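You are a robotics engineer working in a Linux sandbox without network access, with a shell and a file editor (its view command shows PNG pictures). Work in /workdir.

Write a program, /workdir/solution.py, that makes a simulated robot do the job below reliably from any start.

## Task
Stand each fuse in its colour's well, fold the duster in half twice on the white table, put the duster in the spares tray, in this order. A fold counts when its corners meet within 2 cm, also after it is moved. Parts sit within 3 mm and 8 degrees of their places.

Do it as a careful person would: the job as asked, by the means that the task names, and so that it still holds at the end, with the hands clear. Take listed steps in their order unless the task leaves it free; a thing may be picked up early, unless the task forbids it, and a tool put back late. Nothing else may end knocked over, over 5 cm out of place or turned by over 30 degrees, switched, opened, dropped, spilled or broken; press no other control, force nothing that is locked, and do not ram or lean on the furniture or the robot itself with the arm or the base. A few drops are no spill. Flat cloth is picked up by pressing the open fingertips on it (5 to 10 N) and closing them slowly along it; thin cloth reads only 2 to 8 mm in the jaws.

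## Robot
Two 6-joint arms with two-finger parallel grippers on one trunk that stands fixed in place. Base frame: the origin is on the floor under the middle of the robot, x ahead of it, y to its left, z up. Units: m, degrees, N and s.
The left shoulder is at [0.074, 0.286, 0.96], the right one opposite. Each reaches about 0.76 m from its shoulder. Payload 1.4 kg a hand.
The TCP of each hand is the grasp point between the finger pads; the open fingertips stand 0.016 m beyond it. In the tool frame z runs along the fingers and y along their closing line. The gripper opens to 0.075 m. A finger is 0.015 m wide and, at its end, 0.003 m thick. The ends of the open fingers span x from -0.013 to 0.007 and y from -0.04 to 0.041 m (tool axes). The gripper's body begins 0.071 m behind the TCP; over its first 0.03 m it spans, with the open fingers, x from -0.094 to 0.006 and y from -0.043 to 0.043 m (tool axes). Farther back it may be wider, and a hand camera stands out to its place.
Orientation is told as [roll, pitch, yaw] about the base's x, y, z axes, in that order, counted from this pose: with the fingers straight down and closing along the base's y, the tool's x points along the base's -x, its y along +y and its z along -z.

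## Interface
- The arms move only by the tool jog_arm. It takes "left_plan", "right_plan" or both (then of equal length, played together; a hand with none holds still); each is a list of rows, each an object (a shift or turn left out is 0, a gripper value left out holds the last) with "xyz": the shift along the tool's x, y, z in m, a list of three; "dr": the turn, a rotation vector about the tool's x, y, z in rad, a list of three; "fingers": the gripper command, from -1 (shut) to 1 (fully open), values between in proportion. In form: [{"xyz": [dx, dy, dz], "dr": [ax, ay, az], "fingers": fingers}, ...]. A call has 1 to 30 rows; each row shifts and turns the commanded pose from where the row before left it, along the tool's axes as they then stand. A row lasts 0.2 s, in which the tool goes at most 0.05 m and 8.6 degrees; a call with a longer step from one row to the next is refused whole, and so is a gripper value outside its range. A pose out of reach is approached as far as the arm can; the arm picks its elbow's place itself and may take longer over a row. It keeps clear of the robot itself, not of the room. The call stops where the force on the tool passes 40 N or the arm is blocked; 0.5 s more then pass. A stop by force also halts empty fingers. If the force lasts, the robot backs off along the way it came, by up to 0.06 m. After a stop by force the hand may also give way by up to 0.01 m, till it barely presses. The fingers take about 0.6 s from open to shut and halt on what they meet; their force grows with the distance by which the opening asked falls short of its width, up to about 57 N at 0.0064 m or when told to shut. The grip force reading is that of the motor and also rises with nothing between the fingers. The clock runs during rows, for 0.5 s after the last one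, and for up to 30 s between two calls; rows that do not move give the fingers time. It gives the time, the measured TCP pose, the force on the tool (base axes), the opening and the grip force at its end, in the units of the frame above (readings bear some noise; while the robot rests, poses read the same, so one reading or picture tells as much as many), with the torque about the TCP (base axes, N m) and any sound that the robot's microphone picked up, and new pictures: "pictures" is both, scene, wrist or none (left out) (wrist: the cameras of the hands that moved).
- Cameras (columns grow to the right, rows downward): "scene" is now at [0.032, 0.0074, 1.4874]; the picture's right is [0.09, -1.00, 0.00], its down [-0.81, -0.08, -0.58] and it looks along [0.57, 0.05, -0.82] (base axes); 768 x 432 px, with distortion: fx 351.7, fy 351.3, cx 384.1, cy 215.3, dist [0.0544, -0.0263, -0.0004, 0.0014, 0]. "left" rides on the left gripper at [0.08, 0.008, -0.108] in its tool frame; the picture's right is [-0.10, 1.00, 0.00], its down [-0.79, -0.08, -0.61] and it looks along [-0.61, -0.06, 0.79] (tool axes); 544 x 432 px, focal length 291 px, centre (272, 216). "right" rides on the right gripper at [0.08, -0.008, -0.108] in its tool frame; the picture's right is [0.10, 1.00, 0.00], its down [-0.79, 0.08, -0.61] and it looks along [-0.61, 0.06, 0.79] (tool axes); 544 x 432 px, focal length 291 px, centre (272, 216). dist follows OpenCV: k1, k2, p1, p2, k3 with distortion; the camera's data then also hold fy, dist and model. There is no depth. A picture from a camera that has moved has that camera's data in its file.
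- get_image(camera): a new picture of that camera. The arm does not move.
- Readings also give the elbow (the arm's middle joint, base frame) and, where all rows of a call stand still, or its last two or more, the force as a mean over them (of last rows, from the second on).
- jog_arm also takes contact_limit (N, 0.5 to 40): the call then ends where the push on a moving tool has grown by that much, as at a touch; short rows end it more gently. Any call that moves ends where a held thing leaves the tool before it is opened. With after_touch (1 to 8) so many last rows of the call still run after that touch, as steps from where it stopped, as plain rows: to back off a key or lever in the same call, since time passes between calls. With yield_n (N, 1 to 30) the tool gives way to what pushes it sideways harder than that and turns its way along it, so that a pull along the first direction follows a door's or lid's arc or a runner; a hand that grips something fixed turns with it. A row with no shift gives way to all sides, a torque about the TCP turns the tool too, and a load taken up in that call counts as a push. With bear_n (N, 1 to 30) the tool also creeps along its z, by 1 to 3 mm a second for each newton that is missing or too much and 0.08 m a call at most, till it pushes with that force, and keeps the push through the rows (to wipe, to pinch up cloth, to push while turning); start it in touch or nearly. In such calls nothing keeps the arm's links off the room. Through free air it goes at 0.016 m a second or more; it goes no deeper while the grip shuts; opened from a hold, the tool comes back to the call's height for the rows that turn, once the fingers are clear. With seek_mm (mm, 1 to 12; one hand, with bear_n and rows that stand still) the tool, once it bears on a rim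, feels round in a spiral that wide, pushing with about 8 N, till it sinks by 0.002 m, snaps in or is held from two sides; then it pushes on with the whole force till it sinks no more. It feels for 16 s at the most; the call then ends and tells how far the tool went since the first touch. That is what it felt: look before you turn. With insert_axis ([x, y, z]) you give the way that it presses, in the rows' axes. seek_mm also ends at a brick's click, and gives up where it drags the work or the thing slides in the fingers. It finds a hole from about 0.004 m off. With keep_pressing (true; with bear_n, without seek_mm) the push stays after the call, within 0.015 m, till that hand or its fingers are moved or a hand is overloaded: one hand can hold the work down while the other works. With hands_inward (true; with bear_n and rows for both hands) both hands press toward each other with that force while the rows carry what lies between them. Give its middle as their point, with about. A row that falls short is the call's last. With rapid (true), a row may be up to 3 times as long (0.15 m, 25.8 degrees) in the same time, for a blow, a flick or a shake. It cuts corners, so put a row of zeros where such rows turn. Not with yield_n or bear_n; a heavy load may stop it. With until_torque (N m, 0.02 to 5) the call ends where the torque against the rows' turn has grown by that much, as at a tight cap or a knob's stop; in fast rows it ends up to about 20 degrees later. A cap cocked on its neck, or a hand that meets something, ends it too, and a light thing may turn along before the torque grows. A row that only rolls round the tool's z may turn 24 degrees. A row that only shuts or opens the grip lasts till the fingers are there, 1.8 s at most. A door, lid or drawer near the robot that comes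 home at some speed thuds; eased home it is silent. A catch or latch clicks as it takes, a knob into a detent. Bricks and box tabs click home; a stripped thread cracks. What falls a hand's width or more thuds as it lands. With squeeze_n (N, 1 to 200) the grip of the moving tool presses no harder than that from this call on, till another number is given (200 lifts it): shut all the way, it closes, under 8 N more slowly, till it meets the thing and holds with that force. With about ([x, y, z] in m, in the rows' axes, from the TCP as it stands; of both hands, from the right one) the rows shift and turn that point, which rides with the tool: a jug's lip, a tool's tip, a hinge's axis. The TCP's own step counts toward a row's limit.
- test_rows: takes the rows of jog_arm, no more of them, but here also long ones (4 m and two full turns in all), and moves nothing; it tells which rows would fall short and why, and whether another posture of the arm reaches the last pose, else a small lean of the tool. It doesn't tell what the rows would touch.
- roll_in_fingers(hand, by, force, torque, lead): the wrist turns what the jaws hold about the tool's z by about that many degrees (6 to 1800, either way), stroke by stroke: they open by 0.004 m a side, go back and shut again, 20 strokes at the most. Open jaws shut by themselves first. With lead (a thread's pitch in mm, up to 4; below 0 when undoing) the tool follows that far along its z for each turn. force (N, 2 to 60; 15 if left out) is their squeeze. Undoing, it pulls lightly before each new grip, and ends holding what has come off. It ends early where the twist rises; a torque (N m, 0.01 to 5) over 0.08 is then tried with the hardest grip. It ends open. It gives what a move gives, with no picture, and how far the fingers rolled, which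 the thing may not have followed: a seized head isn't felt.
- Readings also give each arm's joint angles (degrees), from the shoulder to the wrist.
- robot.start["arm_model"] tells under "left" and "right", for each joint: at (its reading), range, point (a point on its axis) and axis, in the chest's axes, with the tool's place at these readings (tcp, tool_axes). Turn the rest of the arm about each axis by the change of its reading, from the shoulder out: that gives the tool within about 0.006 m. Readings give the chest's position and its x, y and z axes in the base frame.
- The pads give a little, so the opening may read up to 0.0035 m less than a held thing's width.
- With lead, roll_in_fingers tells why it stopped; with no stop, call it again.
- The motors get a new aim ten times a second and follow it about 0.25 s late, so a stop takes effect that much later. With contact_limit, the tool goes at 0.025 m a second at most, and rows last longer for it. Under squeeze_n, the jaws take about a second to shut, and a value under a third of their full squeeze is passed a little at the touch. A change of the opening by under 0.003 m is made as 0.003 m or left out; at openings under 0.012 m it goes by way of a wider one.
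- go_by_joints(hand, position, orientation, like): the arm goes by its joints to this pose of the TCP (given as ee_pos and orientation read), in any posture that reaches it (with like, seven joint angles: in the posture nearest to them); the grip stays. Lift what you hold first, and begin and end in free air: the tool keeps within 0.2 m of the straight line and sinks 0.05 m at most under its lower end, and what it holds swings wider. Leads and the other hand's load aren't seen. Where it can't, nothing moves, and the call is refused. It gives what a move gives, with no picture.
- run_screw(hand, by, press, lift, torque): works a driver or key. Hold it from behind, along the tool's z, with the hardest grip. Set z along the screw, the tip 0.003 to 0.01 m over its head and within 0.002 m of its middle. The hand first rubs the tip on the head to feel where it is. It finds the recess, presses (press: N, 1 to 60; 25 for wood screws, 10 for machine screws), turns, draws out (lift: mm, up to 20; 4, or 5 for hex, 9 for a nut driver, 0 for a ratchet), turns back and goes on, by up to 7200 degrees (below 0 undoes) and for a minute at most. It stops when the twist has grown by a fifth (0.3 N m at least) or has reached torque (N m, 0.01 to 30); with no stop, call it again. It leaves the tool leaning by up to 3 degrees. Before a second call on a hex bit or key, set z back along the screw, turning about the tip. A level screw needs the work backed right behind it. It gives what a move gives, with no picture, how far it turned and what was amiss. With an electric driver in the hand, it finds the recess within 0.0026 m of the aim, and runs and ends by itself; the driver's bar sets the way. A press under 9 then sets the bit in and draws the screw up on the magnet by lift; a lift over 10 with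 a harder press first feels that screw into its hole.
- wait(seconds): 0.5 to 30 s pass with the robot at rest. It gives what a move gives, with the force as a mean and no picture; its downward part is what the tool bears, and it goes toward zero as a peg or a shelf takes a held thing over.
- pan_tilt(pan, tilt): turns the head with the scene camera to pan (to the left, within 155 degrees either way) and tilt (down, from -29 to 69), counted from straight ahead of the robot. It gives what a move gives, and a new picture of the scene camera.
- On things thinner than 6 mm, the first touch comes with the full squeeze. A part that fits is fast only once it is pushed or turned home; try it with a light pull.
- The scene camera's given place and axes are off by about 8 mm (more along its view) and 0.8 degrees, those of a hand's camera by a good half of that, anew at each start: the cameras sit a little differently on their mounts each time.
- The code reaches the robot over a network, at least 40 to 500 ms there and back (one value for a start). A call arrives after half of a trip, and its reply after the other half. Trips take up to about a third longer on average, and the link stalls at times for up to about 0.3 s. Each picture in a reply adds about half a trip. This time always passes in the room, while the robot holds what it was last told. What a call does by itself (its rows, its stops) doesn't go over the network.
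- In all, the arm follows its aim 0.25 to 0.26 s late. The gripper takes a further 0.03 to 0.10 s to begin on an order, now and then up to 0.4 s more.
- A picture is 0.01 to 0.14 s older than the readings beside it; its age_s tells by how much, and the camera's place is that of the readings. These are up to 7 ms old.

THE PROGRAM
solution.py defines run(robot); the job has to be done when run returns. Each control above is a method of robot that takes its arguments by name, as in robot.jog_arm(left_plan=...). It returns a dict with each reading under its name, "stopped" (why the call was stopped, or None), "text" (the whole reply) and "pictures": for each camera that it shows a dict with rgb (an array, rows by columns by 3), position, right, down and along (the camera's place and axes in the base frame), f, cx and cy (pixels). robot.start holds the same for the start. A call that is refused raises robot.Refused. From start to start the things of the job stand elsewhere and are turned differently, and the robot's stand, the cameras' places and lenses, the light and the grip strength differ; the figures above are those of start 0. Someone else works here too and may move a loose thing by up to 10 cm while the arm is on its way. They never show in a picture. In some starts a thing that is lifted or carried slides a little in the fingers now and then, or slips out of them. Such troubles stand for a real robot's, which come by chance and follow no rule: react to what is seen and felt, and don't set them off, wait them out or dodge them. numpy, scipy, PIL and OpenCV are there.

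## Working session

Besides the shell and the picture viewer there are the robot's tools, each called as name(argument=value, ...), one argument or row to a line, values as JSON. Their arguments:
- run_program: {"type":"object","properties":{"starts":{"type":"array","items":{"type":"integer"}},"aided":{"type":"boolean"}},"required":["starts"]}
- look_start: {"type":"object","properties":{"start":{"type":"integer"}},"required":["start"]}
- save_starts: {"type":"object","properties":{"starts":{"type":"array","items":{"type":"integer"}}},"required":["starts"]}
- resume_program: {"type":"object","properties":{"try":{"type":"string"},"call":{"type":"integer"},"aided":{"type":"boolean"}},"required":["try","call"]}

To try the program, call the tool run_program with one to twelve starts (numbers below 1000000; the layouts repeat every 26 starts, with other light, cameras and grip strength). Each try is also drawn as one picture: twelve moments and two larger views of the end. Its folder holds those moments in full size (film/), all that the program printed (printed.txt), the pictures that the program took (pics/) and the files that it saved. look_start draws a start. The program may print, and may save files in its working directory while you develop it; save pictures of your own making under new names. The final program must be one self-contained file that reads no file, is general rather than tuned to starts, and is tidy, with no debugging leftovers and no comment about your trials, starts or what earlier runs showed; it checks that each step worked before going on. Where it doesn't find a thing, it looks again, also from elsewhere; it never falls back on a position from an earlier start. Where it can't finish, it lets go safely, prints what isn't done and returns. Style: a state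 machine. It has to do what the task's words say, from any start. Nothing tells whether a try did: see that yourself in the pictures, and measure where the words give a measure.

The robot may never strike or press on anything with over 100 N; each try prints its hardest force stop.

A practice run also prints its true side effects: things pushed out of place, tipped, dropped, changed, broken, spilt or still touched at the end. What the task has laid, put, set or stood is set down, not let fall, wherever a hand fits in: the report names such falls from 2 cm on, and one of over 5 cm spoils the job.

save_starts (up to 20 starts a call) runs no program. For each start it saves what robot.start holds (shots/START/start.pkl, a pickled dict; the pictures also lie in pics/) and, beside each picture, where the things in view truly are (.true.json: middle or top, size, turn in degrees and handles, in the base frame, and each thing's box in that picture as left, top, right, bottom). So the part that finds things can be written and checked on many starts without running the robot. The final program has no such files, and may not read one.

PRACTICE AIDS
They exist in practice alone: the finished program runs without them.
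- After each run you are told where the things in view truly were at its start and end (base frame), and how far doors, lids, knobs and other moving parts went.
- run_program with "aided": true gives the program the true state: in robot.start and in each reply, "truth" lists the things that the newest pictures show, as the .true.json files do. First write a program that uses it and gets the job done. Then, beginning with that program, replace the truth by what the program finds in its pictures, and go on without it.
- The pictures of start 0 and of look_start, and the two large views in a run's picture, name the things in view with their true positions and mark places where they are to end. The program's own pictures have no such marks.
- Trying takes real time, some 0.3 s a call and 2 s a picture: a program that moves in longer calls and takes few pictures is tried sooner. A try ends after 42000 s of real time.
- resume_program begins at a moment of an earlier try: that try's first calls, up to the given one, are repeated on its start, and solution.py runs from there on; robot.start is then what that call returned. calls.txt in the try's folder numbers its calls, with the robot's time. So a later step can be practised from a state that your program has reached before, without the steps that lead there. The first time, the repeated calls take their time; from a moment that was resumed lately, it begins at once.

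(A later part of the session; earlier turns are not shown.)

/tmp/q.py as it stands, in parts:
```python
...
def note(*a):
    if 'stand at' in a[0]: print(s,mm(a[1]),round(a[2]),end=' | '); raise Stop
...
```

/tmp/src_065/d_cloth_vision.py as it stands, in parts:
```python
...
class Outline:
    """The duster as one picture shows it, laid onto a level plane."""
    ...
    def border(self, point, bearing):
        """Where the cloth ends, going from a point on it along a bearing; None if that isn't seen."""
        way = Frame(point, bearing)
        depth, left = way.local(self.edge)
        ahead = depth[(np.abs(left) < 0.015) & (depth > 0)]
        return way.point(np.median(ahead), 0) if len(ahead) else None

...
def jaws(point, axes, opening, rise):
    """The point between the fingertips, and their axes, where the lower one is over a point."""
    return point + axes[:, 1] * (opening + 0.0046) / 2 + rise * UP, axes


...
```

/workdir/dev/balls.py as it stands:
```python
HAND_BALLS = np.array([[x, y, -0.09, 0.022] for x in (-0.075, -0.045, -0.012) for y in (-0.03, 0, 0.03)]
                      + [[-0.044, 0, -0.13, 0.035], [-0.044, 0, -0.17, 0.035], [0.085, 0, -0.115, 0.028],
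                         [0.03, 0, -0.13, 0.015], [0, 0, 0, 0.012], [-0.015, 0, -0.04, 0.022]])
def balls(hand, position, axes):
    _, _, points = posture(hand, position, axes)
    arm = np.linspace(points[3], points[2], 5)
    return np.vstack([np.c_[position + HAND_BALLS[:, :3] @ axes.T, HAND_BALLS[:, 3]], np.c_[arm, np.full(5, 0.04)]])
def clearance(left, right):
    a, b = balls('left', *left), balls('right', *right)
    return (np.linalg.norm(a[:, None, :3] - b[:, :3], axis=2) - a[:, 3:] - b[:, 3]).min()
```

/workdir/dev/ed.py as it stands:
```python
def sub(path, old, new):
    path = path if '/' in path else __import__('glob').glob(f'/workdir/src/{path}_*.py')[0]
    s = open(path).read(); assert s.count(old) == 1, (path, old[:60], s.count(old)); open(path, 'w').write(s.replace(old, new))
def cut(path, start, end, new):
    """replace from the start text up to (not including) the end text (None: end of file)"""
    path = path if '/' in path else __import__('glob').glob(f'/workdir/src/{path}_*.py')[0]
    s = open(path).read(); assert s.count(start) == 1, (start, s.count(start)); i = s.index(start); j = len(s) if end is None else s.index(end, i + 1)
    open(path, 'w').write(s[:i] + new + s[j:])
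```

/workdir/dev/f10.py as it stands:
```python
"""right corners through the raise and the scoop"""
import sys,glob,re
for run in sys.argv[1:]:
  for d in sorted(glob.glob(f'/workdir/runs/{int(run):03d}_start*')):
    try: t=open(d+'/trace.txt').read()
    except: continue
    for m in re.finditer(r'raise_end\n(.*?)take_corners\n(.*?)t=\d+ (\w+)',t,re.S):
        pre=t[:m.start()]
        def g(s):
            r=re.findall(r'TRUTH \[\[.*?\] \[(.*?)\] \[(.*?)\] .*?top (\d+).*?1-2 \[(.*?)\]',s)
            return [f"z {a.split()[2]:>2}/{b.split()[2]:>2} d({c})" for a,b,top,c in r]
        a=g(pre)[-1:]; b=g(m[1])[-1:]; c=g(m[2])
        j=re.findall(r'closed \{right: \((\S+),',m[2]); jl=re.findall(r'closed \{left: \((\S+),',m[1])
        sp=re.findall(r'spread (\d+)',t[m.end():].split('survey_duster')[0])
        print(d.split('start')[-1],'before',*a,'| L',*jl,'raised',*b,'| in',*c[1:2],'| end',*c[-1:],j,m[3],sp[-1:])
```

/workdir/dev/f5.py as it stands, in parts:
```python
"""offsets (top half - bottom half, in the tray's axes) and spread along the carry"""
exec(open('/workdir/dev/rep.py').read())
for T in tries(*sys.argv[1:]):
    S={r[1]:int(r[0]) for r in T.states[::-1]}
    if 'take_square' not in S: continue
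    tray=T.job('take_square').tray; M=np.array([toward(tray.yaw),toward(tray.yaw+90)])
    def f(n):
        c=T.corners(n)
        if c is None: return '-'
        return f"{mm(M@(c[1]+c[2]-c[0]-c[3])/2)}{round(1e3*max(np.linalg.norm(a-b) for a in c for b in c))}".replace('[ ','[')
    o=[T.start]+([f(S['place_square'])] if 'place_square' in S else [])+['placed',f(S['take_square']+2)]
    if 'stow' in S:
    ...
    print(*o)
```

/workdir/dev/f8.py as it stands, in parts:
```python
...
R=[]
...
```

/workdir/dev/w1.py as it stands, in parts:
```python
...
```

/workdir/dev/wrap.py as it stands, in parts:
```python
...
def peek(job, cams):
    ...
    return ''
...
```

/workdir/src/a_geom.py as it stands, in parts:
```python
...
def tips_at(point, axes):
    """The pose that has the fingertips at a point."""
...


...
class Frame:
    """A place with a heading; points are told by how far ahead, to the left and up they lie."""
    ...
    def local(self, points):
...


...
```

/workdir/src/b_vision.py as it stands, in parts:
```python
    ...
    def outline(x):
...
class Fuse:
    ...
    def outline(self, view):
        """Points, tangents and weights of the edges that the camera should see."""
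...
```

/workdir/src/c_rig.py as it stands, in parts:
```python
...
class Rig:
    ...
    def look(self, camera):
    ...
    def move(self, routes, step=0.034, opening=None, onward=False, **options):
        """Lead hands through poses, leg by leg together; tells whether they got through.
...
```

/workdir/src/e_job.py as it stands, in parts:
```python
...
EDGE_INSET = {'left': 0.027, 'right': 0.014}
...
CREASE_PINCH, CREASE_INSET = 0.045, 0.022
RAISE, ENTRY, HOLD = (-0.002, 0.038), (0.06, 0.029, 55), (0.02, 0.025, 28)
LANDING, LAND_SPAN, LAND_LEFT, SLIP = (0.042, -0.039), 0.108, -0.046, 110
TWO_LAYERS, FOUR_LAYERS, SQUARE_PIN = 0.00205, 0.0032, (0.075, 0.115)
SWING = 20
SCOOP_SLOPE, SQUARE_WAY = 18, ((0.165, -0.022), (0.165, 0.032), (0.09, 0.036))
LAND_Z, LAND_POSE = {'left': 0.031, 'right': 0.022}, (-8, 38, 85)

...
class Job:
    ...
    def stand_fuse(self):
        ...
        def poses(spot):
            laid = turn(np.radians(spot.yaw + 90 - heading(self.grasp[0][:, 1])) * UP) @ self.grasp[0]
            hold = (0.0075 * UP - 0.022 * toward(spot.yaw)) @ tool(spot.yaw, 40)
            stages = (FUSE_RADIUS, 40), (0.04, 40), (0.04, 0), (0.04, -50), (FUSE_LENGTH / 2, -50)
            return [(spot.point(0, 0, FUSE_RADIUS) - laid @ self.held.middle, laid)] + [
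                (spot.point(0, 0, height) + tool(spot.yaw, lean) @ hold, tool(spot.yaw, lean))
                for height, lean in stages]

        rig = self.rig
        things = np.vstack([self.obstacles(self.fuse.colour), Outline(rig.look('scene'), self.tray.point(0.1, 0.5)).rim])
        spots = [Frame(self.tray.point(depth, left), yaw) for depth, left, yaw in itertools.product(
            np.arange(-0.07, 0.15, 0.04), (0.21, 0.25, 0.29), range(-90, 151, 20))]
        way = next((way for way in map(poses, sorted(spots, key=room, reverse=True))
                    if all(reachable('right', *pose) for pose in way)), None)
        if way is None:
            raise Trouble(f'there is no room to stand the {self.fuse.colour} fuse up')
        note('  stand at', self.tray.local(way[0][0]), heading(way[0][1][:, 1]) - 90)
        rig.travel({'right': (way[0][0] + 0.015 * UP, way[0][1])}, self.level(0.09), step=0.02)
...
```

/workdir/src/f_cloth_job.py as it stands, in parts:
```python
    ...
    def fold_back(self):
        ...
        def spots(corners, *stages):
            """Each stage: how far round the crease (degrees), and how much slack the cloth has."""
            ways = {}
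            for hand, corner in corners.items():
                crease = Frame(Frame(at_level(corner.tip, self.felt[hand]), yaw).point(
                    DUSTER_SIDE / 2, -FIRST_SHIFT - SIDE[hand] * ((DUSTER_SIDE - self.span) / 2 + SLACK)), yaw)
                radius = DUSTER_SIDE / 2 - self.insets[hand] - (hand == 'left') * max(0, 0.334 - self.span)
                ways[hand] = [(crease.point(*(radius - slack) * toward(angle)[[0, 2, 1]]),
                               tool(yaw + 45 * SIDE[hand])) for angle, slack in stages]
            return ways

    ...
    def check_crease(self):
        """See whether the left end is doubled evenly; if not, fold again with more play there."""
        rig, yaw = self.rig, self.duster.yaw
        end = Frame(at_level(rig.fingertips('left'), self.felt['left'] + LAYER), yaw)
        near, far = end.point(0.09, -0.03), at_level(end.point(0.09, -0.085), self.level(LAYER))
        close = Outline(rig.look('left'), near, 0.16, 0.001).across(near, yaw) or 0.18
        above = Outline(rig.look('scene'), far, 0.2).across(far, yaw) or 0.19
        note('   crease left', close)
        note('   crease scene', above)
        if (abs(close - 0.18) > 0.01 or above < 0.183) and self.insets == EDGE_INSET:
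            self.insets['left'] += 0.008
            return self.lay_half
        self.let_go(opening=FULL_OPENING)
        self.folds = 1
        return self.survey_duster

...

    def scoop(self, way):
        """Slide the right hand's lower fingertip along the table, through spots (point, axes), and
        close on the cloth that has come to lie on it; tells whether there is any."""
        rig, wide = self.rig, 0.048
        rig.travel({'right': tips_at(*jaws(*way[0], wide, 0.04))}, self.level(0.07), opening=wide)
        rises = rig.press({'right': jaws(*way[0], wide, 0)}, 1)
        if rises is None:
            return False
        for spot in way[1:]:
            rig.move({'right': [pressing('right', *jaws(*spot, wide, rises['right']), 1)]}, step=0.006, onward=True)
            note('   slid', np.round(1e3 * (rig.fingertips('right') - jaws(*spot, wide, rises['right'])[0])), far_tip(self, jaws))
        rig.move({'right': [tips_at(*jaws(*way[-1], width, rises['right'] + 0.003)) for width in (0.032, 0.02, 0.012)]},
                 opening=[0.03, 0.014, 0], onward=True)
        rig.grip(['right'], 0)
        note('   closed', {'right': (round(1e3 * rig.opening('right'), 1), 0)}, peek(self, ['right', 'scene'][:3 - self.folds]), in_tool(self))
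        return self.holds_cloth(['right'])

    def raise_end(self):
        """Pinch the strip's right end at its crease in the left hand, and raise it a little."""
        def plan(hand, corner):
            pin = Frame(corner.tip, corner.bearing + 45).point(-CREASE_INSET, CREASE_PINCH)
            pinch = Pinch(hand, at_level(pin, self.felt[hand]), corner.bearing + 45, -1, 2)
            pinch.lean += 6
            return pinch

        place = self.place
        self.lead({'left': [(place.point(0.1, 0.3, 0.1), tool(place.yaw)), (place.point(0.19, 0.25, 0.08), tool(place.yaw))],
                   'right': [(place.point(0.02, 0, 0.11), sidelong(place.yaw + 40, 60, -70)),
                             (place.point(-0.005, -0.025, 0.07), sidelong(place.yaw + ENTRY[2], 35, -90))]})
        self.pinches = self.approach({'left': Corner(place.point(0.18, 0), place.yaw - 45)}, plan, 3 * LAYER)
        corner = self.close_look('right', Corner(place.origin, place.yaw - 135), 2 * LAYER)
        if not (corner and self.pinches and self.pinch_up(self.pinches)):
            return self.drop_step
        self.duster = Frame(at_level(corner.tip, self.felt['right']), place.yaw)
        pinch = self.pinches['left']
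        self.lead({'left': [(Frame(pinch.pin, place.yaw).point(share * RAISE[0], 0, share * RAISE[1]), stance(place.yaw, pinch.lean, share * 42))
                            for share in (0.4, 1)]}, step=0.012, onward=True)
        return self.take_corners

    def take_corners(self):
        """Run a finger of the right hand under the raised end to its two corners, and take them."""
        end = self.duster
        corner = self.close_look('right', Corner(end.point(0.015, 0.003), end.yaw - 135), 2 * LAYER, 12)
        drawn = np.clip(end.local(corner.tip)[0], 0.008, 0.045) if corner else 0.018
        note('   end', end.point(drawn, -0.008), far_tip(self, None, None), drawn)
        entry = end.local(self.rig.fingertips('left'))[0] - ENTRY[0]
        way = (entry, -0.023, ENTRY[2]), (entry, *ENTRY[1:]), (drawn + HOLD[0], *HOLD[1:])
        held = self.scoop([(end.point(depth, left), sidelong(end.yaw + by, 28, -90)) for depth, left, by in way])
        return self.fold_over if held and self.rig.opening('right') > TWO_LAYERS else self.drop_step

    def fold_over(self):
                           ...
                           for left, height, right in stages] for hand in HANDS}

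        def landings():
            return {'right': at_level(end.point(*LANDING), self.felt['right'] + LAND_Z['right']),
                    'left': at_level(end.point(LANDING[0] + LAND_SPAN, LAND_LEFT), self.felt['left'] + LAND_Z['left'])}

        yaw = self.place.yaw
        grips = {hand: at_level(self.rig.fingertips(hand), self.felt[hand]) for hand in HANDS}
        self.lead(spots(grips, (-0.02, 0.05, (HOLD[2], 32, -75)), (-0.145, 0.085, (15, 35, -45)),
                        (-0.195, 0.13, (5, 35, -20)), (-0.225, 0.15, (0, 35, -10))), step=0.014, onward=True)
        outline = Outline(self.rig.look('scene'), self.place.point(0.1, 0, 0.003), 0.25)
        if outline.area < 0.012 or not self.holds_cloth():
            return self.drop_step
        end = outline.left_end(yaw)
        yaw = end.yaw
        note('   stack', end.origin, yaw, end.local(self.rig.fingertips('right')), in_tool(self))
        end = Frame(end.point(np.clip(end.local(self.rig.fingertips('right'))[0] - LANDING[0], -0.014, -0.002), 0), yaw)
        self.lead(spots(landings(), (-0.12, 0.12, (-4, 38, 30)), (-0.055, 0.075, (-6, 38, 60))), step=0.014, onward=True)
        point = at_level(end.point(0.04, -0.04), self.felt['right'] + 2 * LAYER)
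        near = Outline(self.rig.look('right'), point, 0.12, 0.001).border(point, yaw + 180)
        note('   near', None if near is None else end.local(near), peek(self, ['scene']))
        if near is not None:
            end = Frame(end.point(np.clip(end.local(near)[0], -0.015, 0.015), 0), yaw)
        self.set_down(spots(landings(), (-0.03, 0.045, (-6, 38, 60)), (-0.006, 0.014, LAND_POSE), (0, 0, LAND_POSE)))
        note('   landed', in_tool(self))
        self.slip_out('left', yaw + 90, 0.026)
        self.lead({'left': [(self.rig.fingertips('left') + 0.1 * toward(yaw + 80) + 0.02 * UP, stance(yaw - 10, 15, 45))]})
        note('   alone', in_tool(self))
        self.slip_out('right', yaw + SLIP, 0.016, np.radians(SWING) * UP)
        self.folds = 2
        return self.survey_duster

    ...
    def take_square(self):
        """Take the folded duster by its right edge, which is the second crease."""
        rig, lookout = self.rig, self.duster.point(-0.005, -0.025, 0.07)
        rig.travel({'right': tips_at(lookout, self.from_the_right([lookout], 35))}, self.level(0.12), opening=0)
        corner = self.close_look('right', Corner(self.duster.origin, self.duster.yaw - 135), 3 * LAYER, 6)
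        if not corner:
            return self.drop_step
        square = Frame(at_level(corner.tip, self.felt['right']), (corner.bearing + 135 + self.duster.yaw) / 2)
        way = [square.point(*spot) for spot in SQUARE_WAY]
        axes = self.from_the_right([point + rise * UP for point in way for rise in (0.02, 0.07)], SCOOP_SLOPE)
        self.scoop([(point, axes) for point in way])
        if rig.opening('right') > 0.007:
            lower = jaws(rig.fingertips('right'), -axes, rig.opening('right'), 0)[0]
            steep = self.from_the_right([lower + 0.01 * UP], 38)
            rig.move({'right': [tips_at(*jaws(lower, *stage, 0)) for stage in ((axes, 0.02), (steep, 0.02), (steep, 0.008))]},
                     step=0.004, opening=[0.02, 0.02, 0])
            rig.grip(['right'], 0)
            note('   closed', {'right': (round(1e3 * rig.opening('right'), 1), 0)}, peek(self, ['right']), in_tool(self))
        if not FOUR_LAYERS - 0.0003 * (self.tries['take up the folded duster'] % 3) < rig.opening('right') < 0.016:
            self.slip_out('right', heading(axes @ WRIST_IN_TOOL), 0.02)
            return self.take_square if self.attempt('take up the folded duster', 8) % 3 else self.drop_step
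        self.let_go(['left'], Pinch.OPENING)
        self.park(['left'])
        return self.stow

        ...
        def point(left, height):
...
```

```bash
cd /workdir && python dev/f8.py 66 67 | cut -c1-170
```

```text
557 span 336 in [22, 14] [145, 155, 145] 154 -14 2 18 | -24 12 9 | -44 0 6 |
554 span 339 in [22, 14] [187, 183, 187] 195 -19 -6 0 | 7 -1 12 | -20 -6 0 | -17 -6 1 | -6 13 -7 |
550 span 342 in [22, 14] [193, 191, 193] 194 -13 -7 20 | 12 1 12 | -18 -1 9 |
573 span 334 in [27, 14] [189, 188] 193 -16 -1 0 | 9 1 11 | -16 0 0 | -11 1 3 | -12 -53 3 |
603 span 333 in [35, 14] [193, 186] 190 -15 -7 6 | 7 0 10 | -16 -6 5 | -14 -3 0 | 12 -10 -15 |
558 span 339 in [30, 14] [193, 192, 187] 189 -10 -4 2 | 8 1 11 | -11 -4 2 | -8 0 1 | 4 10 -6 |
564 span 336 in [22, 14] [192, 184, 188] 190 -6 1 13 | 5 7 10 | -7 1 12 | -5 0 1 | 4 4 -1 |
549 span 342 in [22, 14] [179, 192, 190] 190 1 -3 20 | 10 6 13 | -5 3 11 | -2 1 2 | 5 1 -2 |
583 span 339 in [27, 14] [181, 187] 187 -3 4 15 | 9 5 13 | -5 4 12 | -2 1 2 | 1 0 -9 |
586 span 352 in [27, 14] [172, 184] 186 -2 -3 13 | 9 0 17 | -4 -4 13 | -1 -2 1 | -2 2 -11 |
616 span 349 in [27, 14] [178, 185] 186 -2 5 4 | 10 2 8 | -2 5 4 | -1 3 2 | 68 -32 1 |
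547 span 338 in [22, 14] [181, 187, 190] 190 1 4 5 | 3 7 9 | -1 4 5 | 3 2 1 | -2 1 -2 |
552 span 355 in [22, 14] [174, 179, 186] 186 -2 5 2 | 0 6 6 | -1 4 2 | -1 2 2 | 2 0 -2 |
575 span 346 in [27, 14] [181, 186] 185 0 5 3 | 7 3 9 | -1 5 4 | -1 3 2 | -3 -1 -3 |
617 span 346 in [27, 14] [180, 188] 188 0 0 4 | 10 1 9 | 0 -1 4 | 2 -1 2 | 21 -82 2 |
565 span 346 in [22, 14] [180, 179, 186] 186 2 8 3 | 2 8 9 | 1 7 3 | 2 5 1 | -1 -1 -2 |
578 span 348 in [27, 14] [180, 186] 185 2 6 6 | 7 5 10 | 2 6 7 | 1 3 1 | 2 -1 -2 |
551 span 350 in [22, 14] [175, 178, 186] 188 8 8 3 | 1 6 9 | 5 6 4 | 2 4 1 | 0 0 -6 |
606 span 346 in [27, 14] [177, 187] 188 11 -1 13 | 7 4 10 | 9 0 12 | 2 3 7 | 5 -60 1 |
607 span 336 in [27, 14] [178, 187] 187 10 8 7 | 6 5 9 | 9 8 5 | 4 0 1 | 2 -1 -5 |
610 span 345 in [27, 14] [174, 184] 185 12 3 10 | 5 7 13 | 9 2 2 | 1 1 1 | 0 1 -2 |
576 span 343 in [27, 14] [178, 188] 188 17 9 9 | 4 5 9 | 12 11 2 | 4 4 0 | 2 5 -5 |
560 span 340 in [30, 14] [175, 182, 185] 186 20 0 17 | 6 7 11 | 20 1 15 | 4 2 0 | 0 0 -9 |
```

```bash
cd /workdir && cp -r src /tmp/src_067 && cat > /tmp/e.py <<'E'
from ed import *
sub('f',"- (hand == 'left') * max(0, 0.334 - self.span)","- (hand == 'left') * 0.7 * max(0, 0.35 - self.span)")
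sub('f',"if (abs(close - 0.18) > 0.01 or above < 0.183) and self.insets == EDGE_INSET:","if not (0.168 < close < 0.186 and above > 0.181) and self.insets['left'] < EDGE_INSET['left'] + 0.01:")
sub('f',"share * 42))","share * 34))")
sub('f',"def scoop(self, way):","def scoop(self, way, wide):")
sub('f',"        rig, wide = self.rig, 0.048\n","        rig = self.rig\n")
sub('f',"""        rig.move({'right': [tips_at(*jaws(*way[-1], width, rises['right'] + 0.003)) for width in (0.032, 0.02, 0.012)]},
                 opening=[0.03, 0.014, 0], onward=True)""","""        widths = np.linspace(wide, 0.012, 5)[1:]
        rig.move({'right': [tips_at(*jaws(*way[-1], width, rises['right'] + 0.003)) for width in widths]},
                 opening=widths - [0.002, 0.003, 0.006, 0.012], onward=True)""")
sub('f',"for depth, left, by in way])","for depth, left, by in way], 0.064)")
sub('f',"self.scoop([(point, axes) for point in way])","self.scoop([(point, axes) for point in way], 0.048)")
sub('f',"0.045) if corner else 0.018","0.045) if corner else 0.024")
sub('f',"""(-0.195, 0.13, (5, 35, -20)), (-0.225, 0.15, (0, 35, -10)))""","""(-0.215, 0.13, (5, 35, -20)), (-0.25, 0.15, (0, 35, -10)))""")
sub('f',"(-0.145, 0.085, (15, 35, -45))","(-0.16, 0.085, (12, 35, -45))")
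sub('f',"(-0.12, 0.12, (-4, 38, 30)), (-0.055, 0.075, (-6, 38, 60)))","(-0.12, 0.12, (-6, 38, 30)), (-0.055, 0.075, (-12, 38, 60)))")
sub('f',"(-0.03, 0.045, (-6, 38, 60))","(-0.03, 0.045, (-14, 38, 60))")
sub('f',"""        near = Outline(self.rig.look('right'), point, 0.12, 0.001).border(point, yaw + 180)
        note('   near', None if near is None else end.local(near), peek(self, ['scene']))
        if near is not None:
            end = Frame(end.point(np.clip(end.local(near)[0], -0.015, 0.015), 0), yaw)
""","""        outline = Outline(self.rig.look('right'), point, 0.12, 0.001)
        near = outline.border(point, yaw + 180)
        note('   near', None if near is None else end.local(near), peek(self, ['scene']))
        if near is not None:
            end = Frame(end.point(np.clip(end.local(near)[0], -0.015, 0.015), 0), yaw)
        left = outline.border(end.point(0.025, -0.04), yaw + 90)
        note('   left', None if left is None else end.local(left))
        if left is not None:
            end = Frame(end.point(0, 0.6 * np.clip(end.local(left)[1] - 0.003, -0.015, 0.015)), yaw)
""")
sub('e',"RAISE, ENTRY, HOLD = (-0.002, 0.038), (0.06, 0.029, 55), (0.02, 0.025, 28)","RAISE, ENTRY, HOLD = (-0.002, 0.037), (0.062, 0.029, 55), (0.02, 0.024, 18)")
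sub('e',"(0.042, -0.039), 0.108","(0.040, -0.040), 0.11")
sub('e',"(-8, 38, 85)","(-17, 38, 85)")
sub('e',"0.00205, 0.0032","0.0022, 0.0032")
E
PYTHONPATH=dev python /tmp/e.py && sed -i 's/^TABLE = .*/TABLE = [dict(), dict(HOLD=(0.021,0.023,12), LAND_POSE=(-22,38,85))]/' dev/w1.py && python dev/build.py extra=w1 && V=0 python dev/mock.py 3 c | tail -3
```

```text
1989 lines
The job is done.
time 8.116719245910645
```

run_program(
  starts=[625,627,628,629,630,632,659,661,662,664,668,669],
  aided=true,
)

```text
start 625: the program ran to its end; ended at 312 s after 171 calls; force stops 0; side effects: none; picture: runs/068_start625/film.png
truly, at the start (base frame, m): green spare fuse middle [0.306, -0.33, 0.769], turned -76.0 degrees; red spare fuse middle [0.301, -0.127, 0.769], turned -52.0 degrees; blue spare fuse middle [0.342, -0.467, 0.769], turned -68.0 degrees; yellow spare fuse middle [0.304, -0.233, 0.769], turned -93.0 degrees; white spare fuse middle [0.323, -0.42, 0.769], turned -92.0 degrees; duster middle [0.469, 0.184, 0.762], its own corners [[0.407, 0.269, 0.741], [0.392, 0.139, 0.768], [0.453, 0.082, 0.741], [0.573, 0.306, 0.741]], 29% lying open; white table top [0.533, -0.021, 0.74], turned -81.0 degrees; spares tray top [0.574, -0.318, 0.744], turned -81.0 degrees; spares tray middle [0.544, -0.323, 0.755], turned -81.0 degrees
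truly, at the end (base frame, m): green spare fuse middle [0.306, -0.33, 0.769], turned -76.0 degrees; red spare fuse middle [0.301, -0.127, 0.769], turned -52.0 degrees; blue spare fuse middle [0.342, -0.467, 0.769], turned -68.0 degrees; yellow spare fuse middle [0.304, -0.233, 0.769], turned -93.0 degrees; white spare fuse middle [0.323, -0.42, 0.769], turned -92.0 degrees; duster middle [0.574, -0.327, 0.748], its own corners [[0.502, -0.23, 0.747], [0.493, -0.227, 0.747], [0.491, -0.236, 0.749], [0.498, -0.231, 0.745]], 26% lying open; white table top [0.533, -0.021, 0.74], turned -81.0 degrees; spares tray top [0.574, -0.318, 0.744], turned -81.0 degrees; spares tray middle [0.544, -0.323, 0.755], turned -81.0 degrees
The job is done.

start 627: the program ran to its end; ended at 336 s after 173 calls; force stops 0; side effects: none; picture: runs/068_start627/film.png
truly, at the start (base frame, m): green spare fuse middle [0.298, -0.284, 0.769], turned -94.0 degrees; red spare fuse middle [0.269, -0.168, 0.769], turned -86.0 degrees; blue spare fuse middle [0.311, -0.423, 0.769], turned -100.0 degrees; yellow spare fuse middle [0.285, -0.218, 0.769], turned -92.0 degrees; white spare fuse middle [0.3, -0.333, 0.769], turned -75.0 degrees; duster middle [0.479, 0.199, 0.762], its own corners [[0.423, 0.288, 0.741], [0.398, 0.16, 0.768], [0.455, 0.098, 0.741], [0.592, 0.312, 0.741]], 29% lying open; white table top [0.527, -0.01, 0.74], turned -86.0 degrees; spares tray top [0.545, -0.31, 0.744], turned -86.0 degrees; spares tray middle [0.514, -0.312, 0.755], turned -86.0 degrees
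truly, at the end (base frame, m): green spare fuse middle [0.298, -0.284, 0.769], turned -94.0 degrees; red spare fuse middle [0.269, -0.168, 0.769], turned -86.0 degrees; blue spare fuse middle [0.311, -0.423, 0.769], turned -100.0 degrees; yellow spare fuse middle [0.285, -0.218, 0.769], turned -92.0 degrees; white spare fuse middle [0.3, -0.333, 0.769], turned -75.0 degrees; duster middle [0.54, -0.316, 0.748], its own corners [[0.452, -0.231, 0.746], [0.443, -0.234, 0.746], [0.443, -0.239, 0.748], [0.447, -0.236, 0.745]], 26% lying open; white table top [0.527, -0.01, 0.74], turned -86.0 degrees; spares tray top [0.545, -0.31, 0.744], turned -86.0 degrees; spares tray middle [0.514, -0.312, 0.755], turned -86.0 degrees
The job is done.

start 628: the program ran to its end; ended at 318 s after 185 calls; force stops 0; side effects: none; picture: runs/068_start628/film.png
truly, at the start (base frame, m): green spare fuse middle [0.323, -0.283, 0.769], turned -110.0 degrees; red spare fuse middle [0.284, -0.19, 0.769], turned -66.0 degrees; blue spare fuse middle [0.373, -0.461, 0.769], turned -56.0 degrees; yellow spare fuse middle [0.292, -0.111, 0.769], turned -104.0 degrees; white spare fuse middle [0.33, -0.337, 0.769], turned -80.0 degrees; duster middle [0.428, 0.215, 0.762], its own corners [[0.36, 0.296, 0.741], [0.353, 0.166, 0.768], [0.418, 0.112, 0.741], [0.524, 0.343, 0.741]], 29% lying open; white table top [0.504, 0.014, 0.74], turned -78.0 degrees; spares tray top [0.563, -0.28, 0.744], turned -78.0 degrees; spares tray middle [0.532, -0.286, 0.755], turned -78.0 degrees
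truly, at the end (base frame, m): green spare fuse middle [0.323, -0.283, 0.769], turned -110.0 degrees; red spare fuse middle [0.284, -0.19, 0.769], turned -66.0 degrees; blue spare fuse middle [0.373, -0.461, 0.769], turned -56.0 degrees; yellow spare fuse middle [0.292, -0.111, 0.769], turned -104.0 degrees; white spare fuse middle [0.33, -0.337, 0.769], turned -80.0 degrees; duster middle [0.559, -0.293, 0.752], its own corners [[0.466, -0.224, 0.749], [0.5, -0.225, 0.752], [0.474, -0.201, 0.748], [0.467, -0.216, 0.75]], 25% lying open; white table top [0.504, 0.014, 0.74], turned -78.0 degrees; spares tray top [0.563, -0.28, 0.744], turned -78.0 degrees; spares tray middle [0.532, -0.286, 0.755], turned -78.0 degrees
The job is done.

start 629: the program ran to its end; ended at 338 s after 179 calls; force stops 0; side effects: none; picture: runs/068_start629/film.png
truly, at the start (base frame, m): green spare fuse middle [0.278, -0.343, 0.769], turned -86.0 degrees; red spare fuse middle [0.401, -0.155, 0.769], turned -119.0 degrees; blue spare fuse middle [0.302, -0.462, 0.769], turned -82.0 degrees; yellow spare fuse middle [0.286, -0.249, 0.769], turned -69.0 degrees; white spare fuse middle [0.277, -0.414, 0.769], turned -82.0 degrees; duster middle [0.454, 0.16, 0.762], its own corners [[0.396, 0.248, 0.741], [0.374, 0.119, 0.768], [0.433, 0.059, 0.741], [0.563, 0.277, 0.741]], 29% lying open; white table top [0.508, -0.048, 0.74], turned -84.0 degrees; spares tray top [0.534, -0.346, 0.744], turned -84.0 degrees; spares tray middle [0.503, -0.35, 0.755], turned -84.0 degrees
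truly, at the end (base frame, m): green spare fuse middle [0.278, -0.343, 0.769], turned -86.0 degrees; red spare fuse middle [0.401, -0.155, 0.769], turned -119.0 degrees; blue spare fuse middle [0.302, -0.462, 0.769], turned -82.0 degrees; yellow spare fuse middle [0.286, -0.249, 0.769], turned -69.0 degrees; white spare fuse middle [0.277, -0.414, 0.769], turned -82.0 degrees; duster middle [0.531, -0.35, 0.749], its own corners [[0.443, -0.268, 0.747], [0.438, -0.264, 0.748], [0.437, -0.271, 0.749], [0.442, -0.267, 0.745]], 25% lying open; white table top [0.508, -0.048, 0.74], turned -84.0 degrees; spares tray top [0.534, -0.346, 0.744], turned -84.0 degrees; spares tray middle [0.503, -0.35, 0.755], turned -84.0 degrees
The job is done.

start 630: the program ran to its end; ended at 393 s after 190 calls; force stops 0; side effects: none; picture: runs/068_start630/film.png
truly, at the start (base frame, m): green spare fuse middle [0.244, -0.33, 0.769], turned -75.0 degrees; red spare fuse middle [0.279, -0.18, 0.769], turned -113.0 degrees; blue spare fuse middle [0.249, -0.452, 0.769], turned -67.0 degrees; yellow spare fuse middle [0.251, -0.22, 0.769], turned -80.0 degrees; white spare fuse middle [0.25, -0.405, 0.769], turned -85.0 degrees; duster middle [0.451, 0.155, 0.762], its own corners [[0.396, 0.244, 0.741], [0.37, 0.117, 0.768], [0.426, 0.054, 0.741], [0.565, 0.267, 0.741]], 29% lying open; white table top [0.497, -0.055, 0.74], turned -86.0 degrees; spares tray top [0.511, -0.355, 0.744], turned -86.0 degrees; spares tray middle [0.48, -0.357, 0.755], turned -86.0 degrees
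truly, at the end (base frame, m): green spare fuse middle [0.244, -0.33, 0.769], turned -75.0 degrees; red spare fuse middle [0.279, -0.18, 0.769], turned -113.0 degrees; blue spare fuse middle [0.249, -0.452, 0.769], turned -67.0 degrees; yellow spare fuse middle [0.251, -0.22, 0.769], turned -80.0 degrees; white spare fuse middle [0.25, -0.405, 0.769], turned -85.0 degrees; duster middle [0.506, -0.364, 0.749], its own corners [[0.411, -0.287, 0.746], [0.409, -0.281, 0.748], [0.408, -0.287, 0.751], [0.414, -0.29, 0.745]], 26% lying open; white table top [0.497, -0.055, 0.74], turned -86.0 degrees; spares tray top [0.511, -0.355, 0.744], turned -86.0 degrees; spares tray middle [0.48, -0.357, 0.755], turned -86.0 degrees
The job is done.

start 632: the program ran to its end; ended at 447 s after 216 calls; force stops 0; side effects: none; picture: runs/068_start632/film.png
truly, at the start (base frame, m): green spare fuse middle [0.317, -0.218, 0.769], turned -60.0 degrees; red spare fuse middle [0.285, -0.092, 0.769], turned -85.0 degrees; blue spare fuse middle [0.364, -0.336, 0.769], turned -61.0 degrees; yellow spare fuse middle [0.292, -0.139, 0.769], turned -83.0 degrees; white spare fuse middle [0.337, -0.283, 0.769], turned -91.0 degrees; duster middle [0.402, 0.316, 0.762], its own corners [[0.329, 0.391, 0.741], [0.331, 0.261, 0.768], [0.4, 0.212, 0.741], [0.488, 0.45, 0.741]], 29% lying open; white table top [0.493, 0.121, 0.74], turned -74.0 degrees; spares tray top [0.575, -0.167, 0.744], turned -74.0 degrees; spares tray middle [0.545, -0.176, 0.755], turned -74.0 degrees
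truly, at the end (base frame, m): green spare fuse middle [0.317, -0.218, 0.769], turned -60.0 degrees; red spare fuse middle [0.285, -0.092, 0.769], turned -85.0 degrees; blue spare fuse middle [0.364, -0.336, 0.769], turned -61.0 degrees; yellow spare fuse middle [0.292, -0.139, 0.769], turned -83.0 degrees; white spare fuse middle [0.337, -0.283, 0.769], turned -91.0 degrees; duster middle [0.574, -0.175, 0.749], its own corners [[0.479, -0.099, 0.746], [0.466, -0.108, 0.745], [0.469, -0.111, 0.752], [0.478, -0.106, 0.745]], 26% lying open; white table top [0.493, 0.121, 0.74], turned -74.0 degrees; spares tray top [0.575, -0.167, 0.744], turned -74.0 degrees; spares tray middle [0.545, -0.176, 0.755], turned -74.0 degrees
The job is done.

start 659: the program ran to its end; ended at 395 s after 214 calls; force stops 0; side effects: none; picture: runs/068_start659/film.png
truly, at the start (base frame, m): green spare fuse middle [0.271, -0.331, 0.769], turned -81.0 degrees; red spare fuse middle [0.283, -0.128, 0.769], turned -116.0 degrees; blue spare fuse middle [0.303, -0.453, 0.769], turned -103.0 degrees; yellow spare fuse middle [0.26, -0.198, 0.769], turned -113.0 degrees; white spare fuse middle [0.3, -0.408, 0.769], turned -74.0 degrees; duster middle [0.437, 0.182, 0.762], its own corners [[0.376, 0.267, 0.741], [0.359, 0.138, 0.768], [0.42, 0.08, 0.741], [0.542, 0.303, 0.741]], 29% lying open; white table top [0.5, -0.024, 0.74], turned -82.0 degrees; spares tray top [0.538, -0.321, 0.744], turned -82.0 degrees; spares tray middle [0.507, -0.326, 0.755], turned -82.0 degrees
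truly, at the end (base frame, m): green spare fuse middle [0.271, -0.331, 0.769], turned -81.0 degrees; red spare fuse middle [0.283, -0.128, 0.769], turned -116.0 degrees; blue spare fuse middle [0.303, -0.453, 0.769], turned -103.0 degrees; yellow spare fuse middle [0.26, -0.198, 0.769], turned -113.0 degrees; white spare fuse middle [0.3, -0.408, 0.769], turned -74.0 degrees; duster middle [0.531, -0.339, 0.75], its own corners [[0.445, -0.261, 0.746], [0.446, -0.239, 0.745], [0.445, -0.239, 0.746], [0.446, -0.266, 0.745]], 26% lying open; white table top [0.5, -0.024, 0.74], turned -82.0 degrees; spares tray top [0.538, -0.321, 0.744], turned -82.0 degrees; spares tray middle [0.507, -0.326, 0.755], turned -82.0 degrees
The job is done.

start 661: the program ran to its end; ended at 301 s after 167 calls; force stops 0; side effects: none; picture: runs/068_start661/film.png
truly, at the start (base frame, m): green spare fuse middle [0.34, -0.308, 0.769], turned -90.0 degrees; red spare fuse middle [0.375, -0.114, 0.769], turned -90.0 degrees; blue spare fuse middle [0.396, -0.472, 0.769], turned -76.0 degrees; yellow spare fuse middle [0.33, -0.229, 0.769], turned -88.0 degrees; white spare fuse middle [0.348, -0.383, 0.769], turned -77.0 degrees; duster middle [0.446, 0.207, 0.762], its own corners [[0.376, 0.285, 0.741], [0.373, 0.155, 0.768], [0.44, 0.104, 0.741], [0.538, 0.338, 0.741]], 29% lying open; white table top [0.529, 0.009, 0.74], turned -76.0 degrees; spares tray top [0.597, -0.283, 0.744], turned -76.0 degrees; spares tray middle [0.567, -0.291, 0.755], turned -76.0 degrees
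truly, at the end (base frame, m): green spare fuse middle [0.34, -0.308, 0.769], turned -90.0 degrees; red spare fuse middle [0.375, -0.114, 0.769], turned -90.0 degrees; blue spare fuse middle [0.396, -0.472, 0.769], turned -76.0 degrees; yellow spare fuse middle [0.33, -0.229, 0.769], turned -88.0 degrees; white spare fuse middle [0.348, -0.383, 0.769], turned -77.0 degrees; duster middle [0.588, -0.294, 0.749], its own corners [[0.503, -0.206, 0.752], [0.513, -0.2, 0.75], [0.508, -0.204, 0.757], [0.504, -0.204, 0.75]], 26% lying open; white table top [0.529, 0.009, 0.74], turned -76.0 degrees; spares tray top [0.597, -0.283, 0.744], turned -76.0 degrees; spares tray middle [0.567, -0.291, 0.755], turned -76.0 degrees
The job is done.

start 662: the program ran to its end; ended at 340 s after 198 calls; force stops 0; side effects: none; picture: runs/068_start662/film.png
truly, at the start (base frame, m): green spare fuse middle [0.278, -0.248, 0.769], turned -93.0 degrees; red spare fuse middle [0.289, -0.133, 0.769], turned -97.0 degrees; blue spare fuse middle [0.327, -0.425, 0.769], turned -71.0 degrees; yellow spare fuse middle [0.294, -0.201, 0.769], turned -89.0 degrees; white spare fuse middle [0.289, -0.311, 0.769], turned -88.0 degrees; duster middle [0.431, 0.251, 0.762], its own corners [[0.367, 0.334, 0.741], [0.355, 0.205, 0.768], [0.417, 0.148, 0.741], [0.533, 0.374, 0.741]], 29% lying open; white table top [0.499, 0.047, 0.74], turned -80.0 degrees; spares tray top [0.545, -0.249, 0.744], turned -80.0 degrees; spares tray middle [0.514, -0.254, 0.755], turned -80.0 degrees
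truly, at the end (base frame, m): green spare fuse middle [0.278, -0.248, 0.769], turned -93.0 degrees; red spare fuse middle [0.289, -0.133, 0.769], turned -97.0 degrees; blue spare fuse middle [0.327, -0.425, 0.769], turned -71.0 degrees; yellow spare fuse middle [0.294, -0.201, 0.769], turned -89.0 degrees; white spare fuse middle [0.289, -0.311, 0.769], turned -88.0 degrees; duster middle [0.546, -0.264, 0.749], its own corners [[0.443, -0.201, 0.747], [0.452, -0.198, 0.748], [0.437, -0.206, 0.755], [0.44, -0.203, 0.745]], 26% lying open; white table top [0.499, 0.047, 0.74], turned -80.0 degrees; spares tray top [0.545, -0.249, 0.744], turned -80.0 degrees; spares tray middle [0.514, -0.254, 0.755], turned -80.0 degrees
The job is done.

start 664: the program ran to its end; ended at 376 s after 219 calls; force stops 0; side effects: none; picture: runs/068_start664/film.png
truly, at the start (base frame, m): green spare fuse middle [0.334, -0.312, 0.769], turned -83.0 degrees; red spare fuse middle [0.346, -0.11, 0.769], turned -68.0 degrees; blue spare fuse middle [0.347, -0.473, 0.769], turned -62.0 degrees; yellow spare fuse middle [0.302, -0.183, 0.769], turned -58.0 degrees; white spare fuse middle [0.328, -0.248, 0.769], turned -64.0 degrees; duster middle [0.449, 0.201, 0.762], its own corners [[0.383, 0.283, 0.741], [0.373, 0.154, 0.768], [0.437, 0.098, 0.741], [0.548, 0.327, 0.741]], 29% lying open; white table top [0.521, -0.001, 0.74], turned -79.0 degrees; spares tray top [0.574, -0.296, 0.744], turned -79.0 degrees; spares tray middle [0.543, -0.302, 0.755], turned -79.0 degrees
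truly, at the end (base frame, m): green spare fuse middle [0.334, -0.312, 0.769], turned -83.0 degrees; red spare fuse middle [0.346, -0.11, 0.769], turned -68.0 degrees; blue spare fuse middle [0.347, -0.473, 0.769], turned -62.0 degrees; yellow spare fuse middle [0.302, -0.183, 0.769], turned -58.0 degrees; white spare fuse middle [0.328, -0.248, 0.769], turned -64.0 degrees; duster middle [0.566, -0.317, 0.752], its own corners [[0.473, -0.244, 0.747], [0.472, -0.225, 0.745], [0.476, -0.233, 0.751], [0.488, -0.234, 0.745]], 25% lying open; white table top [0.521, -0.001, 0.74], turned -79.0 degrees; spares tray top [0.574, -0.296, 0.744], turned -79.0 degrees; spares tray middle [0.543, -0.302, 0.755], turned -79.0 degrees
The job is done.

start 668: the program ran to its end; ended at 317 s after 171 calls; force stops 0; side effects: none; picture: runs/068_start668/film.png
truly, at the start (base frame, m): green spare fuse middle [0.299, -0.283, 0.769], turned -80.0 degrees; red spare fuse middle [0.252, -0.119, 0.769], turned -88.0 degrees; blue spare fuse middle [0.326, -0.393, 0.769], turned -78.0 degrees; yellow spare fuse middle [0.278, -0.201, 0.769], turned -99.0 degrees; white spare fuse middle [0.311, -0.342, 0.769], turned -83.0 degrees; duster middle [0.422, 0.238, 0.762], its own corners [[0.356, 0.319, 0.741], [0.347, 0.189, 0.768], [0.411, 0.135, 0.741], [0.52, 0.364, 0.741]], 29% lying open; white table top [0.496, 0.036, 0.74], turned -79.0 degrees; spares tray top [0.551, -0.259, 0.744], turned -79.0 degrees; spares tray middle [0.521, -0.265, 0.755], turned -79.0 degrees
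truly, at the end (base frame, m): green spare fuse middle [0.299, -0.283, 0.769], turned -80.0 degrees; red spare fuse middle [0.252, -0.119, 0.769], turned -88.0 degrees; blue spare fuse middle [0.326, -0.393, 0.769], turned -78.0 degrees; yellow spare fuse middle [0.278, -0.201, 0.769], turned -99.0 degrees; white spare fuse middle [0.311, -0.342, 0.769], turned -83.0 degrees; duster middle [0.552, -0.271, 0.749], its own corners [[0.452, -0.198, 0.747], [0.456, -0.195, 0.747], [0.454, -0.207, 0.76], [0.453, -0.201, 0.745]], 26% lying open; white table top [0.496, 0.036, 0.74], turned -79.0 degrees; spares tray top [0.551, -0.259, 0.744], turned -79.0 degrees; spares tray middle [0.521, -0.265, 0.755], turned -79.0 degrees
The job is done.

start 669: the program ran to its end; ended at 335 s after 173 calls; force stops 0; side effects: none; picture: runs/068_start669/film.png
truly, at the start (base frame, m): green spare fuse middle [0.291, -0.306, 0.769], turned -87.0 degrees; red spare fuse middle [0.353, -0.138, 0.769], turned -96.0 degrees; blue spare fuse middle [0.422, -0.507, 0.769], turned -84.0 degrees; yellow spare fuse middle [0.283, -0.181, 0.769], turned -100.0 degrees; white spare fuse middle [0.318, -0.396, 0.769], turned -75.0 degrees; duster middle [0.466, 0.179, 0.762], its own corners [[0.406, 0.265, 0.741], [0.388, 0.136, 0.768], [0.448, 0.077, 0.741], [0.573, 0.298, 0.741]], 29% lying open; white table top [0.525, -0.028, 0.74], turned -83.0 degrees; spares tray top [0.558, -0.326, 0.744], turned -83.0 degrees; spares tray middle [0.528, -0.33, 0.755], turned -83.0 degrees
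truly, at the end (base frame, m): green spare fuse middle [0.291, -0.306, 0.769], turned -87.0 degrees; red spare fuse middle [0.353, -0.138, 0.769], turned -96.0 degrees; blue spare fuse middle [0.422, -0.507, 0.769], turned -84.0 degrees; yellow spare fuse middle [0.283, -0.181, 0.769], turned -100.0 degrees; white spare fuse middle [0.318, -0.396, 0.769], turned -75.0 degrees; duster middle [0.554, -0.332, 0.749], its own corners [[0.485, -0.232, 0.747], [0.48, -0.229, 0.748], [0.474, -0.241, 0.751], [0.484, -0.233, 0.745]], 26% lying open; white table top [0.525, -0.028, 0.74], turned -83.0 degrees; spares tray top [0.558, -0.326, 0.744], turned -83.0 degrees; spares tray middle [0.528, -0.33, 0.755], turned -83.0 degrees
The job is done.
```

```bash
cd /workdir && python dev/f8.py 68 | cut -c1-150; python dev/f10.py 68; python dev/f6.py 68; python dev/f5.py 68
```

```text
664 span 356 in [27, 14] [184, 188] 196 -19 -9 4 | 9 0 10 | -20 -9 3 | -17 -7 2 | -2 9 -6 |
628 span 338 in [27, 14] [181, 190] 191 -4 -3 12 | 12 6 11 | -5 -2 10 | -3 -7 -1 | 19 -30 4 |
661 span 340 in [27, 14] [180, 190] 189 -3 7 14 | 11 2 10 | -5 6 10 | -1 -2 2 | 6 3 -7 |
669 span 346 in [27, 14] [182, 191] 190 0 1 5 | 9 3 9 | -1 1 3 | 1 1 2 | 9 10 -3 |
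630 span 336 in [27, 14] [183, 194] 193 -1 4 3 | 5 9 11 | 0 4 9 | -2 4 1 | 2 6 -3 |
659 span 333 in [27, 14] [182, 189] 189 0 6 2 | 4 8 11 | 1 6 1 | 0 5 1 | 1 0 -1 |
668 span 344 in [27, 14] [180, 186] 186 -1 6 3 | 13 3 9 | 2 7 5 | 0 3 2 | 5 11 -13 |
629 span 338 in [27, 14] [176, 182] 183 11 2 7 | 4 4 10 | 3 1 4 | 1 -1 2 | 2 7 -1 |
662 span 345 in [43, 14] [187, 186] 188 7 -1 15 | 15 5 10 | 3 1 5 | 3 1 2 | 17 4 -7 |
625 span 345 in [27, 14] [176, 185] 186 13 5 5 | 2 6 8 | 7 3 5 | 4 0 2 | 4 8 -2 |
632 span 346 in [27, 14] [179, 187] 186 11 2 13 | 6 5 9 | 8 2 11 | 3 7 1 | -2 4 -7 |
627 span 339 in [27, 14] [180, 189] 188 25 -1 13 | 1 10 10 | 9 5 6 | 6 4 1 | 1 5 -2 |
625 before z  9/ 1 d(0 8 8) | L 4.9 raised z  7/ 1 d(3 7 6) | in z 20/ 5 d(11 -9 15) | end z 30/20 d(9 -19 10) ['2.4'] fold_over ['11']
627 before z 12/ 1 d(-1 13 11) | L 6.9 raised z  7/ 1 d(1 10 6) | in z  7/ 1 d(1 10 6) | end z 32/19 d(8 -12 13) ['2.3'] fold_over ['16']
628 before z 13/ 1 d(12 6 12) | L 3.8 raised z 19/ 5 d(32 17 14) | in z 19/ 5 d(32 17 14) | end z 15/28 d(28 14 -13) ['2.3'] fold_over ['36']
629 before z 10/ 1 d(3 5 9) | L 6.1 raised z  7/ 1 d(4 5 6) | in z  6/ 1 d(4 4 5) | end z 34/34 d(8 -16 0) ['2.7'] fold_over ['11']
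630 before z 10/ 1 d(2 9 9) | L 6.2 raised z  6/ 1 d(4 6 5) | in z 22/18 d(11 -14 4) | end z 33/32 d(5 -13 1) ['2.4'] fold_over ['12']
632 before z 11/ 1 d(5 5 10) | L 6.8 raised z  8/ 1 d(3 7 7) | in z 18/ 1 d(14 -14 17) | end z 18/ 1 d(14 -14 17) ['2.1'] drop_step ['365']
632 before z  8/ 1 d(-2 5 7) | L 8.2 raised z  9/ 1 d(1 7 8) | in z 39/23 d(5 -16 16) | end z 39/23 d(5 -16 16) ['2.7'] fold_over ['24']
659 before z 10/ 1 d(2 9 9) | L 4.9 raised z  6/ 1 d(3 7 5) | in z 24/ 1 d(-2 11 23) | end z 24/ 1 d(-2 11 23) ['1.9'] drop_step ['372']
659 before z  5/ 1 d(0 6 4) | L 6.5 raised z  9/ 1 d(6 7 8) | in z 33/25 d(11 1 8) | end z 28/29 d(6 0 -1) ['2.7'] fold_over ['15']
661 before z 12/ 1 d(8 4 11) | L 10.4 raised z 10/ 1 d(11 4 9) | in z 10/ 1 d(11 4 9) | end z 29/30 d(8 3 -1) ['2.4'] fold_over ['14']
662 before z 12/ 1 d(13 6 11) | L 10.8 raised z 11/ 1 d(19 6 10) | in z 37/20 d(26 0 17) | end z 18/28 d(22 -7 -10) ['2.8'] fold_over ['18']
664 before z 10/ 1 d(7 0 9) | L 3.8 raised z  5/ 1 d(2 -1 4) | in z  3/ 1 d(-3 7 2) | end z  9/ 1 d(-3 18 8) ['1.7'] drop_step ['369']
664 before z 15/ 1 d(-7 8 14) | L 5.2 raised z 13/ 1 d(-4 -1 12) | in z 13/ 1 d(-3 -1 12) | end z 31/26 d(-2 -4 5) ['2.9'] fold_over ['22']
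668 before z 11/ 1 d(11 3 10) | L 3.6 raised z  8/ 1 d(15 7 7) | in z 32/22 d(21 -11 10) | end z 22/27 d(15 -3 -5) ['2.4'] fold_over ['28']
669 before z 11/ 1 d(6 4 10) | L 7.8 raised z 10/ 1 d(4 5 9) | in z 19/18 d(15 -22 1) | end z 31/32 d(10 -23 -1) ['2.4'] fold_over ['29']
625 shift (22 -4) seen 18 jaw 2.4 inset (35 3) tip (36 -37) slid (-4 3) fin (-7 0) spread 11 z (10) yaw 15 size (189 191)
627 shift (22 -5) seen 19 jaw 2.3 inset (38 7) tip (34 -40) slid (-15 4) fin (-5 -5) spread 16 z (7) yaw 14 size (190 192)
628 shift (27 -19) seen 24 jaw 2.3 inset (21 30) tip (37 -29) slid (-3 2) fin (16 5) spread 36 z (10) yaw 14 size (199 185)
629 shift (26 -6) seen 22 jaw 2.4 inset (42 0) tip (37 -20) slid (-1 -2) fin (-3 1) spread 11 z (11) yaw 17 size (186 186)
630 shift (23 -6) seen 19 jaw 2.6 inset (33 -9) tip (30 -16) slid (-1 -1) fin (-1 7) spread 12 z (8) yaw 10 size (198 193)
632 shift (36 -13) seen 30 jaw 2.7 inset (41 -2) tip (35 -31) slid (-15 27) fin (-9 -11) spread 24 z (16) yaw 13 size (192 191)
659 shift (26 -5) seen 22 jaw 2.7 inset (21 18) tip (26 -29) slid (-1 -1) fin (2 9) spread 15 z (5) yaw 15 size (193 184)
661 shift (14 -7) seen 14 jaw 2.4 inset (30 37) tip (34 -34) slid (-10 7) fin (8 7) spread 14 z (11) yaw 13 size (192 189)
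662 shift (12 -3) seen 14 jaw 2.8 inset (14 10) tip (20 -24) slid (-1 2) fin (5 -8) spread 18 z (6) yaw 18 size (196 187)
664 shift (56 -11) seen 45 jaw 2.9 inset (29 31) tip (23 -35) slid (-2 1) fin (-8 10) spread 22 z (6) yaw 19 size (198 190)
668 shift (27 -6) seen 24 jaw 2.4 inset (16 -2) tip (28 -28) slid (-2 -1) fin (3 -8) spread 28 z (29) yaw 12 size (193 187)
669 shift (31 -16) seen 25 jaw 2.4 inset (41 15) tip (51 -35) slid (-2 0) fin (-7 -20) spread 29 z (7) yaw 11 size (192 190)
625 [-7 -1]11 placed [-6  2]10 bit 3.8 [-6  2]10 moved [0 2] drawn [-8 -2]14 3.8 end [-8  0]13 at [93 98] z [7 7 9 5]
627 [-4 -6]16 placed [-5 -5]16 bit 4.0 [-6 -5]16 moved [0 1] drawn [-7 -3]13 4.0 end [-7 -3]12 at [66 86] z [6 6 8 5]
628 [16  6]36 placed [19  9]35 bit 3.0 [18 11]35 moved [-1  2] drawn [21  4]37 3.0 end [21  3]36 at [78 84] z [ 9 12  8 10]
629 [-3  0]11 placed [-3  1]10 bit 6.5 [-3  2]10 moved [-1  3] drawn [-5 -1]9 6.5 end [-5  1]8 at [73 80] z [7 8 9 5]
630 [-2  7]12 placed [0 8]13 bit 3.4 [0 8]13 moved [0 1] drawn [-3  3]9 3.4 end [-4  5]11 at [61 56] z [ 6  8 11  5]
632 [-10 -10]24 placed [-9 -11]26 bit 6.7 [-9 -11]25 moved [0 1] drawn [-13  -7]18 6.7 end [-13  -4]17 at [82 83] z [ 6  5 12  5]
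659 [0 9]15 placed [1 10]16 bit 12.9 [1 10]17 moved [0 0] drawn [0 22]23 12.9 end [3 24]27 at [82 68] z [6 5 6 5]
661 [8 7]14 placed [8 6]13 bit 6.0 [9 6]15 moved [0 2] drawn [8 2]11 5.6 end [7 2]12 at [ 99 110] z [12 10 17 10]
662 [6 -7]18 placed [5 -7]18 bit 3.6 [6 -6]19 moved [-1  0] drawn [4 -2]19 3.6 end [3 0]18 at [75 57] z [ 7  8 15  5]
664 [-10   8]22 placed [-8 10]23 bit 9.0 [-9 10]23 moved [0 2] drawn [-5 10]19 8.4 end [-5 11]19 at [91 76] z [ 7  5 11  5]
668 [3 -8]28 placed [3 -3]21 bit 6.6 [3 0]17 moved [0 2] drawn [2 -1]17 6.3 end [2 -2]18 at [73 69] z [ 7  7 20  5]
669 [-6 -21]29 placed [-8 -20]28 bit 3.5 [-9 -18]25 moved [2 2] drawn [-7 -5]15 3.5 end [-8 -2]15 at [ 75 101] z [ 7  8 11  5]
```

```bash
cd /workdir && python dev/at.py 68 '^   end ' -1,1,2 6 0.6 60,20,500,330 625 630 632 659 664 669 661 628
```

```text
(744, 1584, 3)
```

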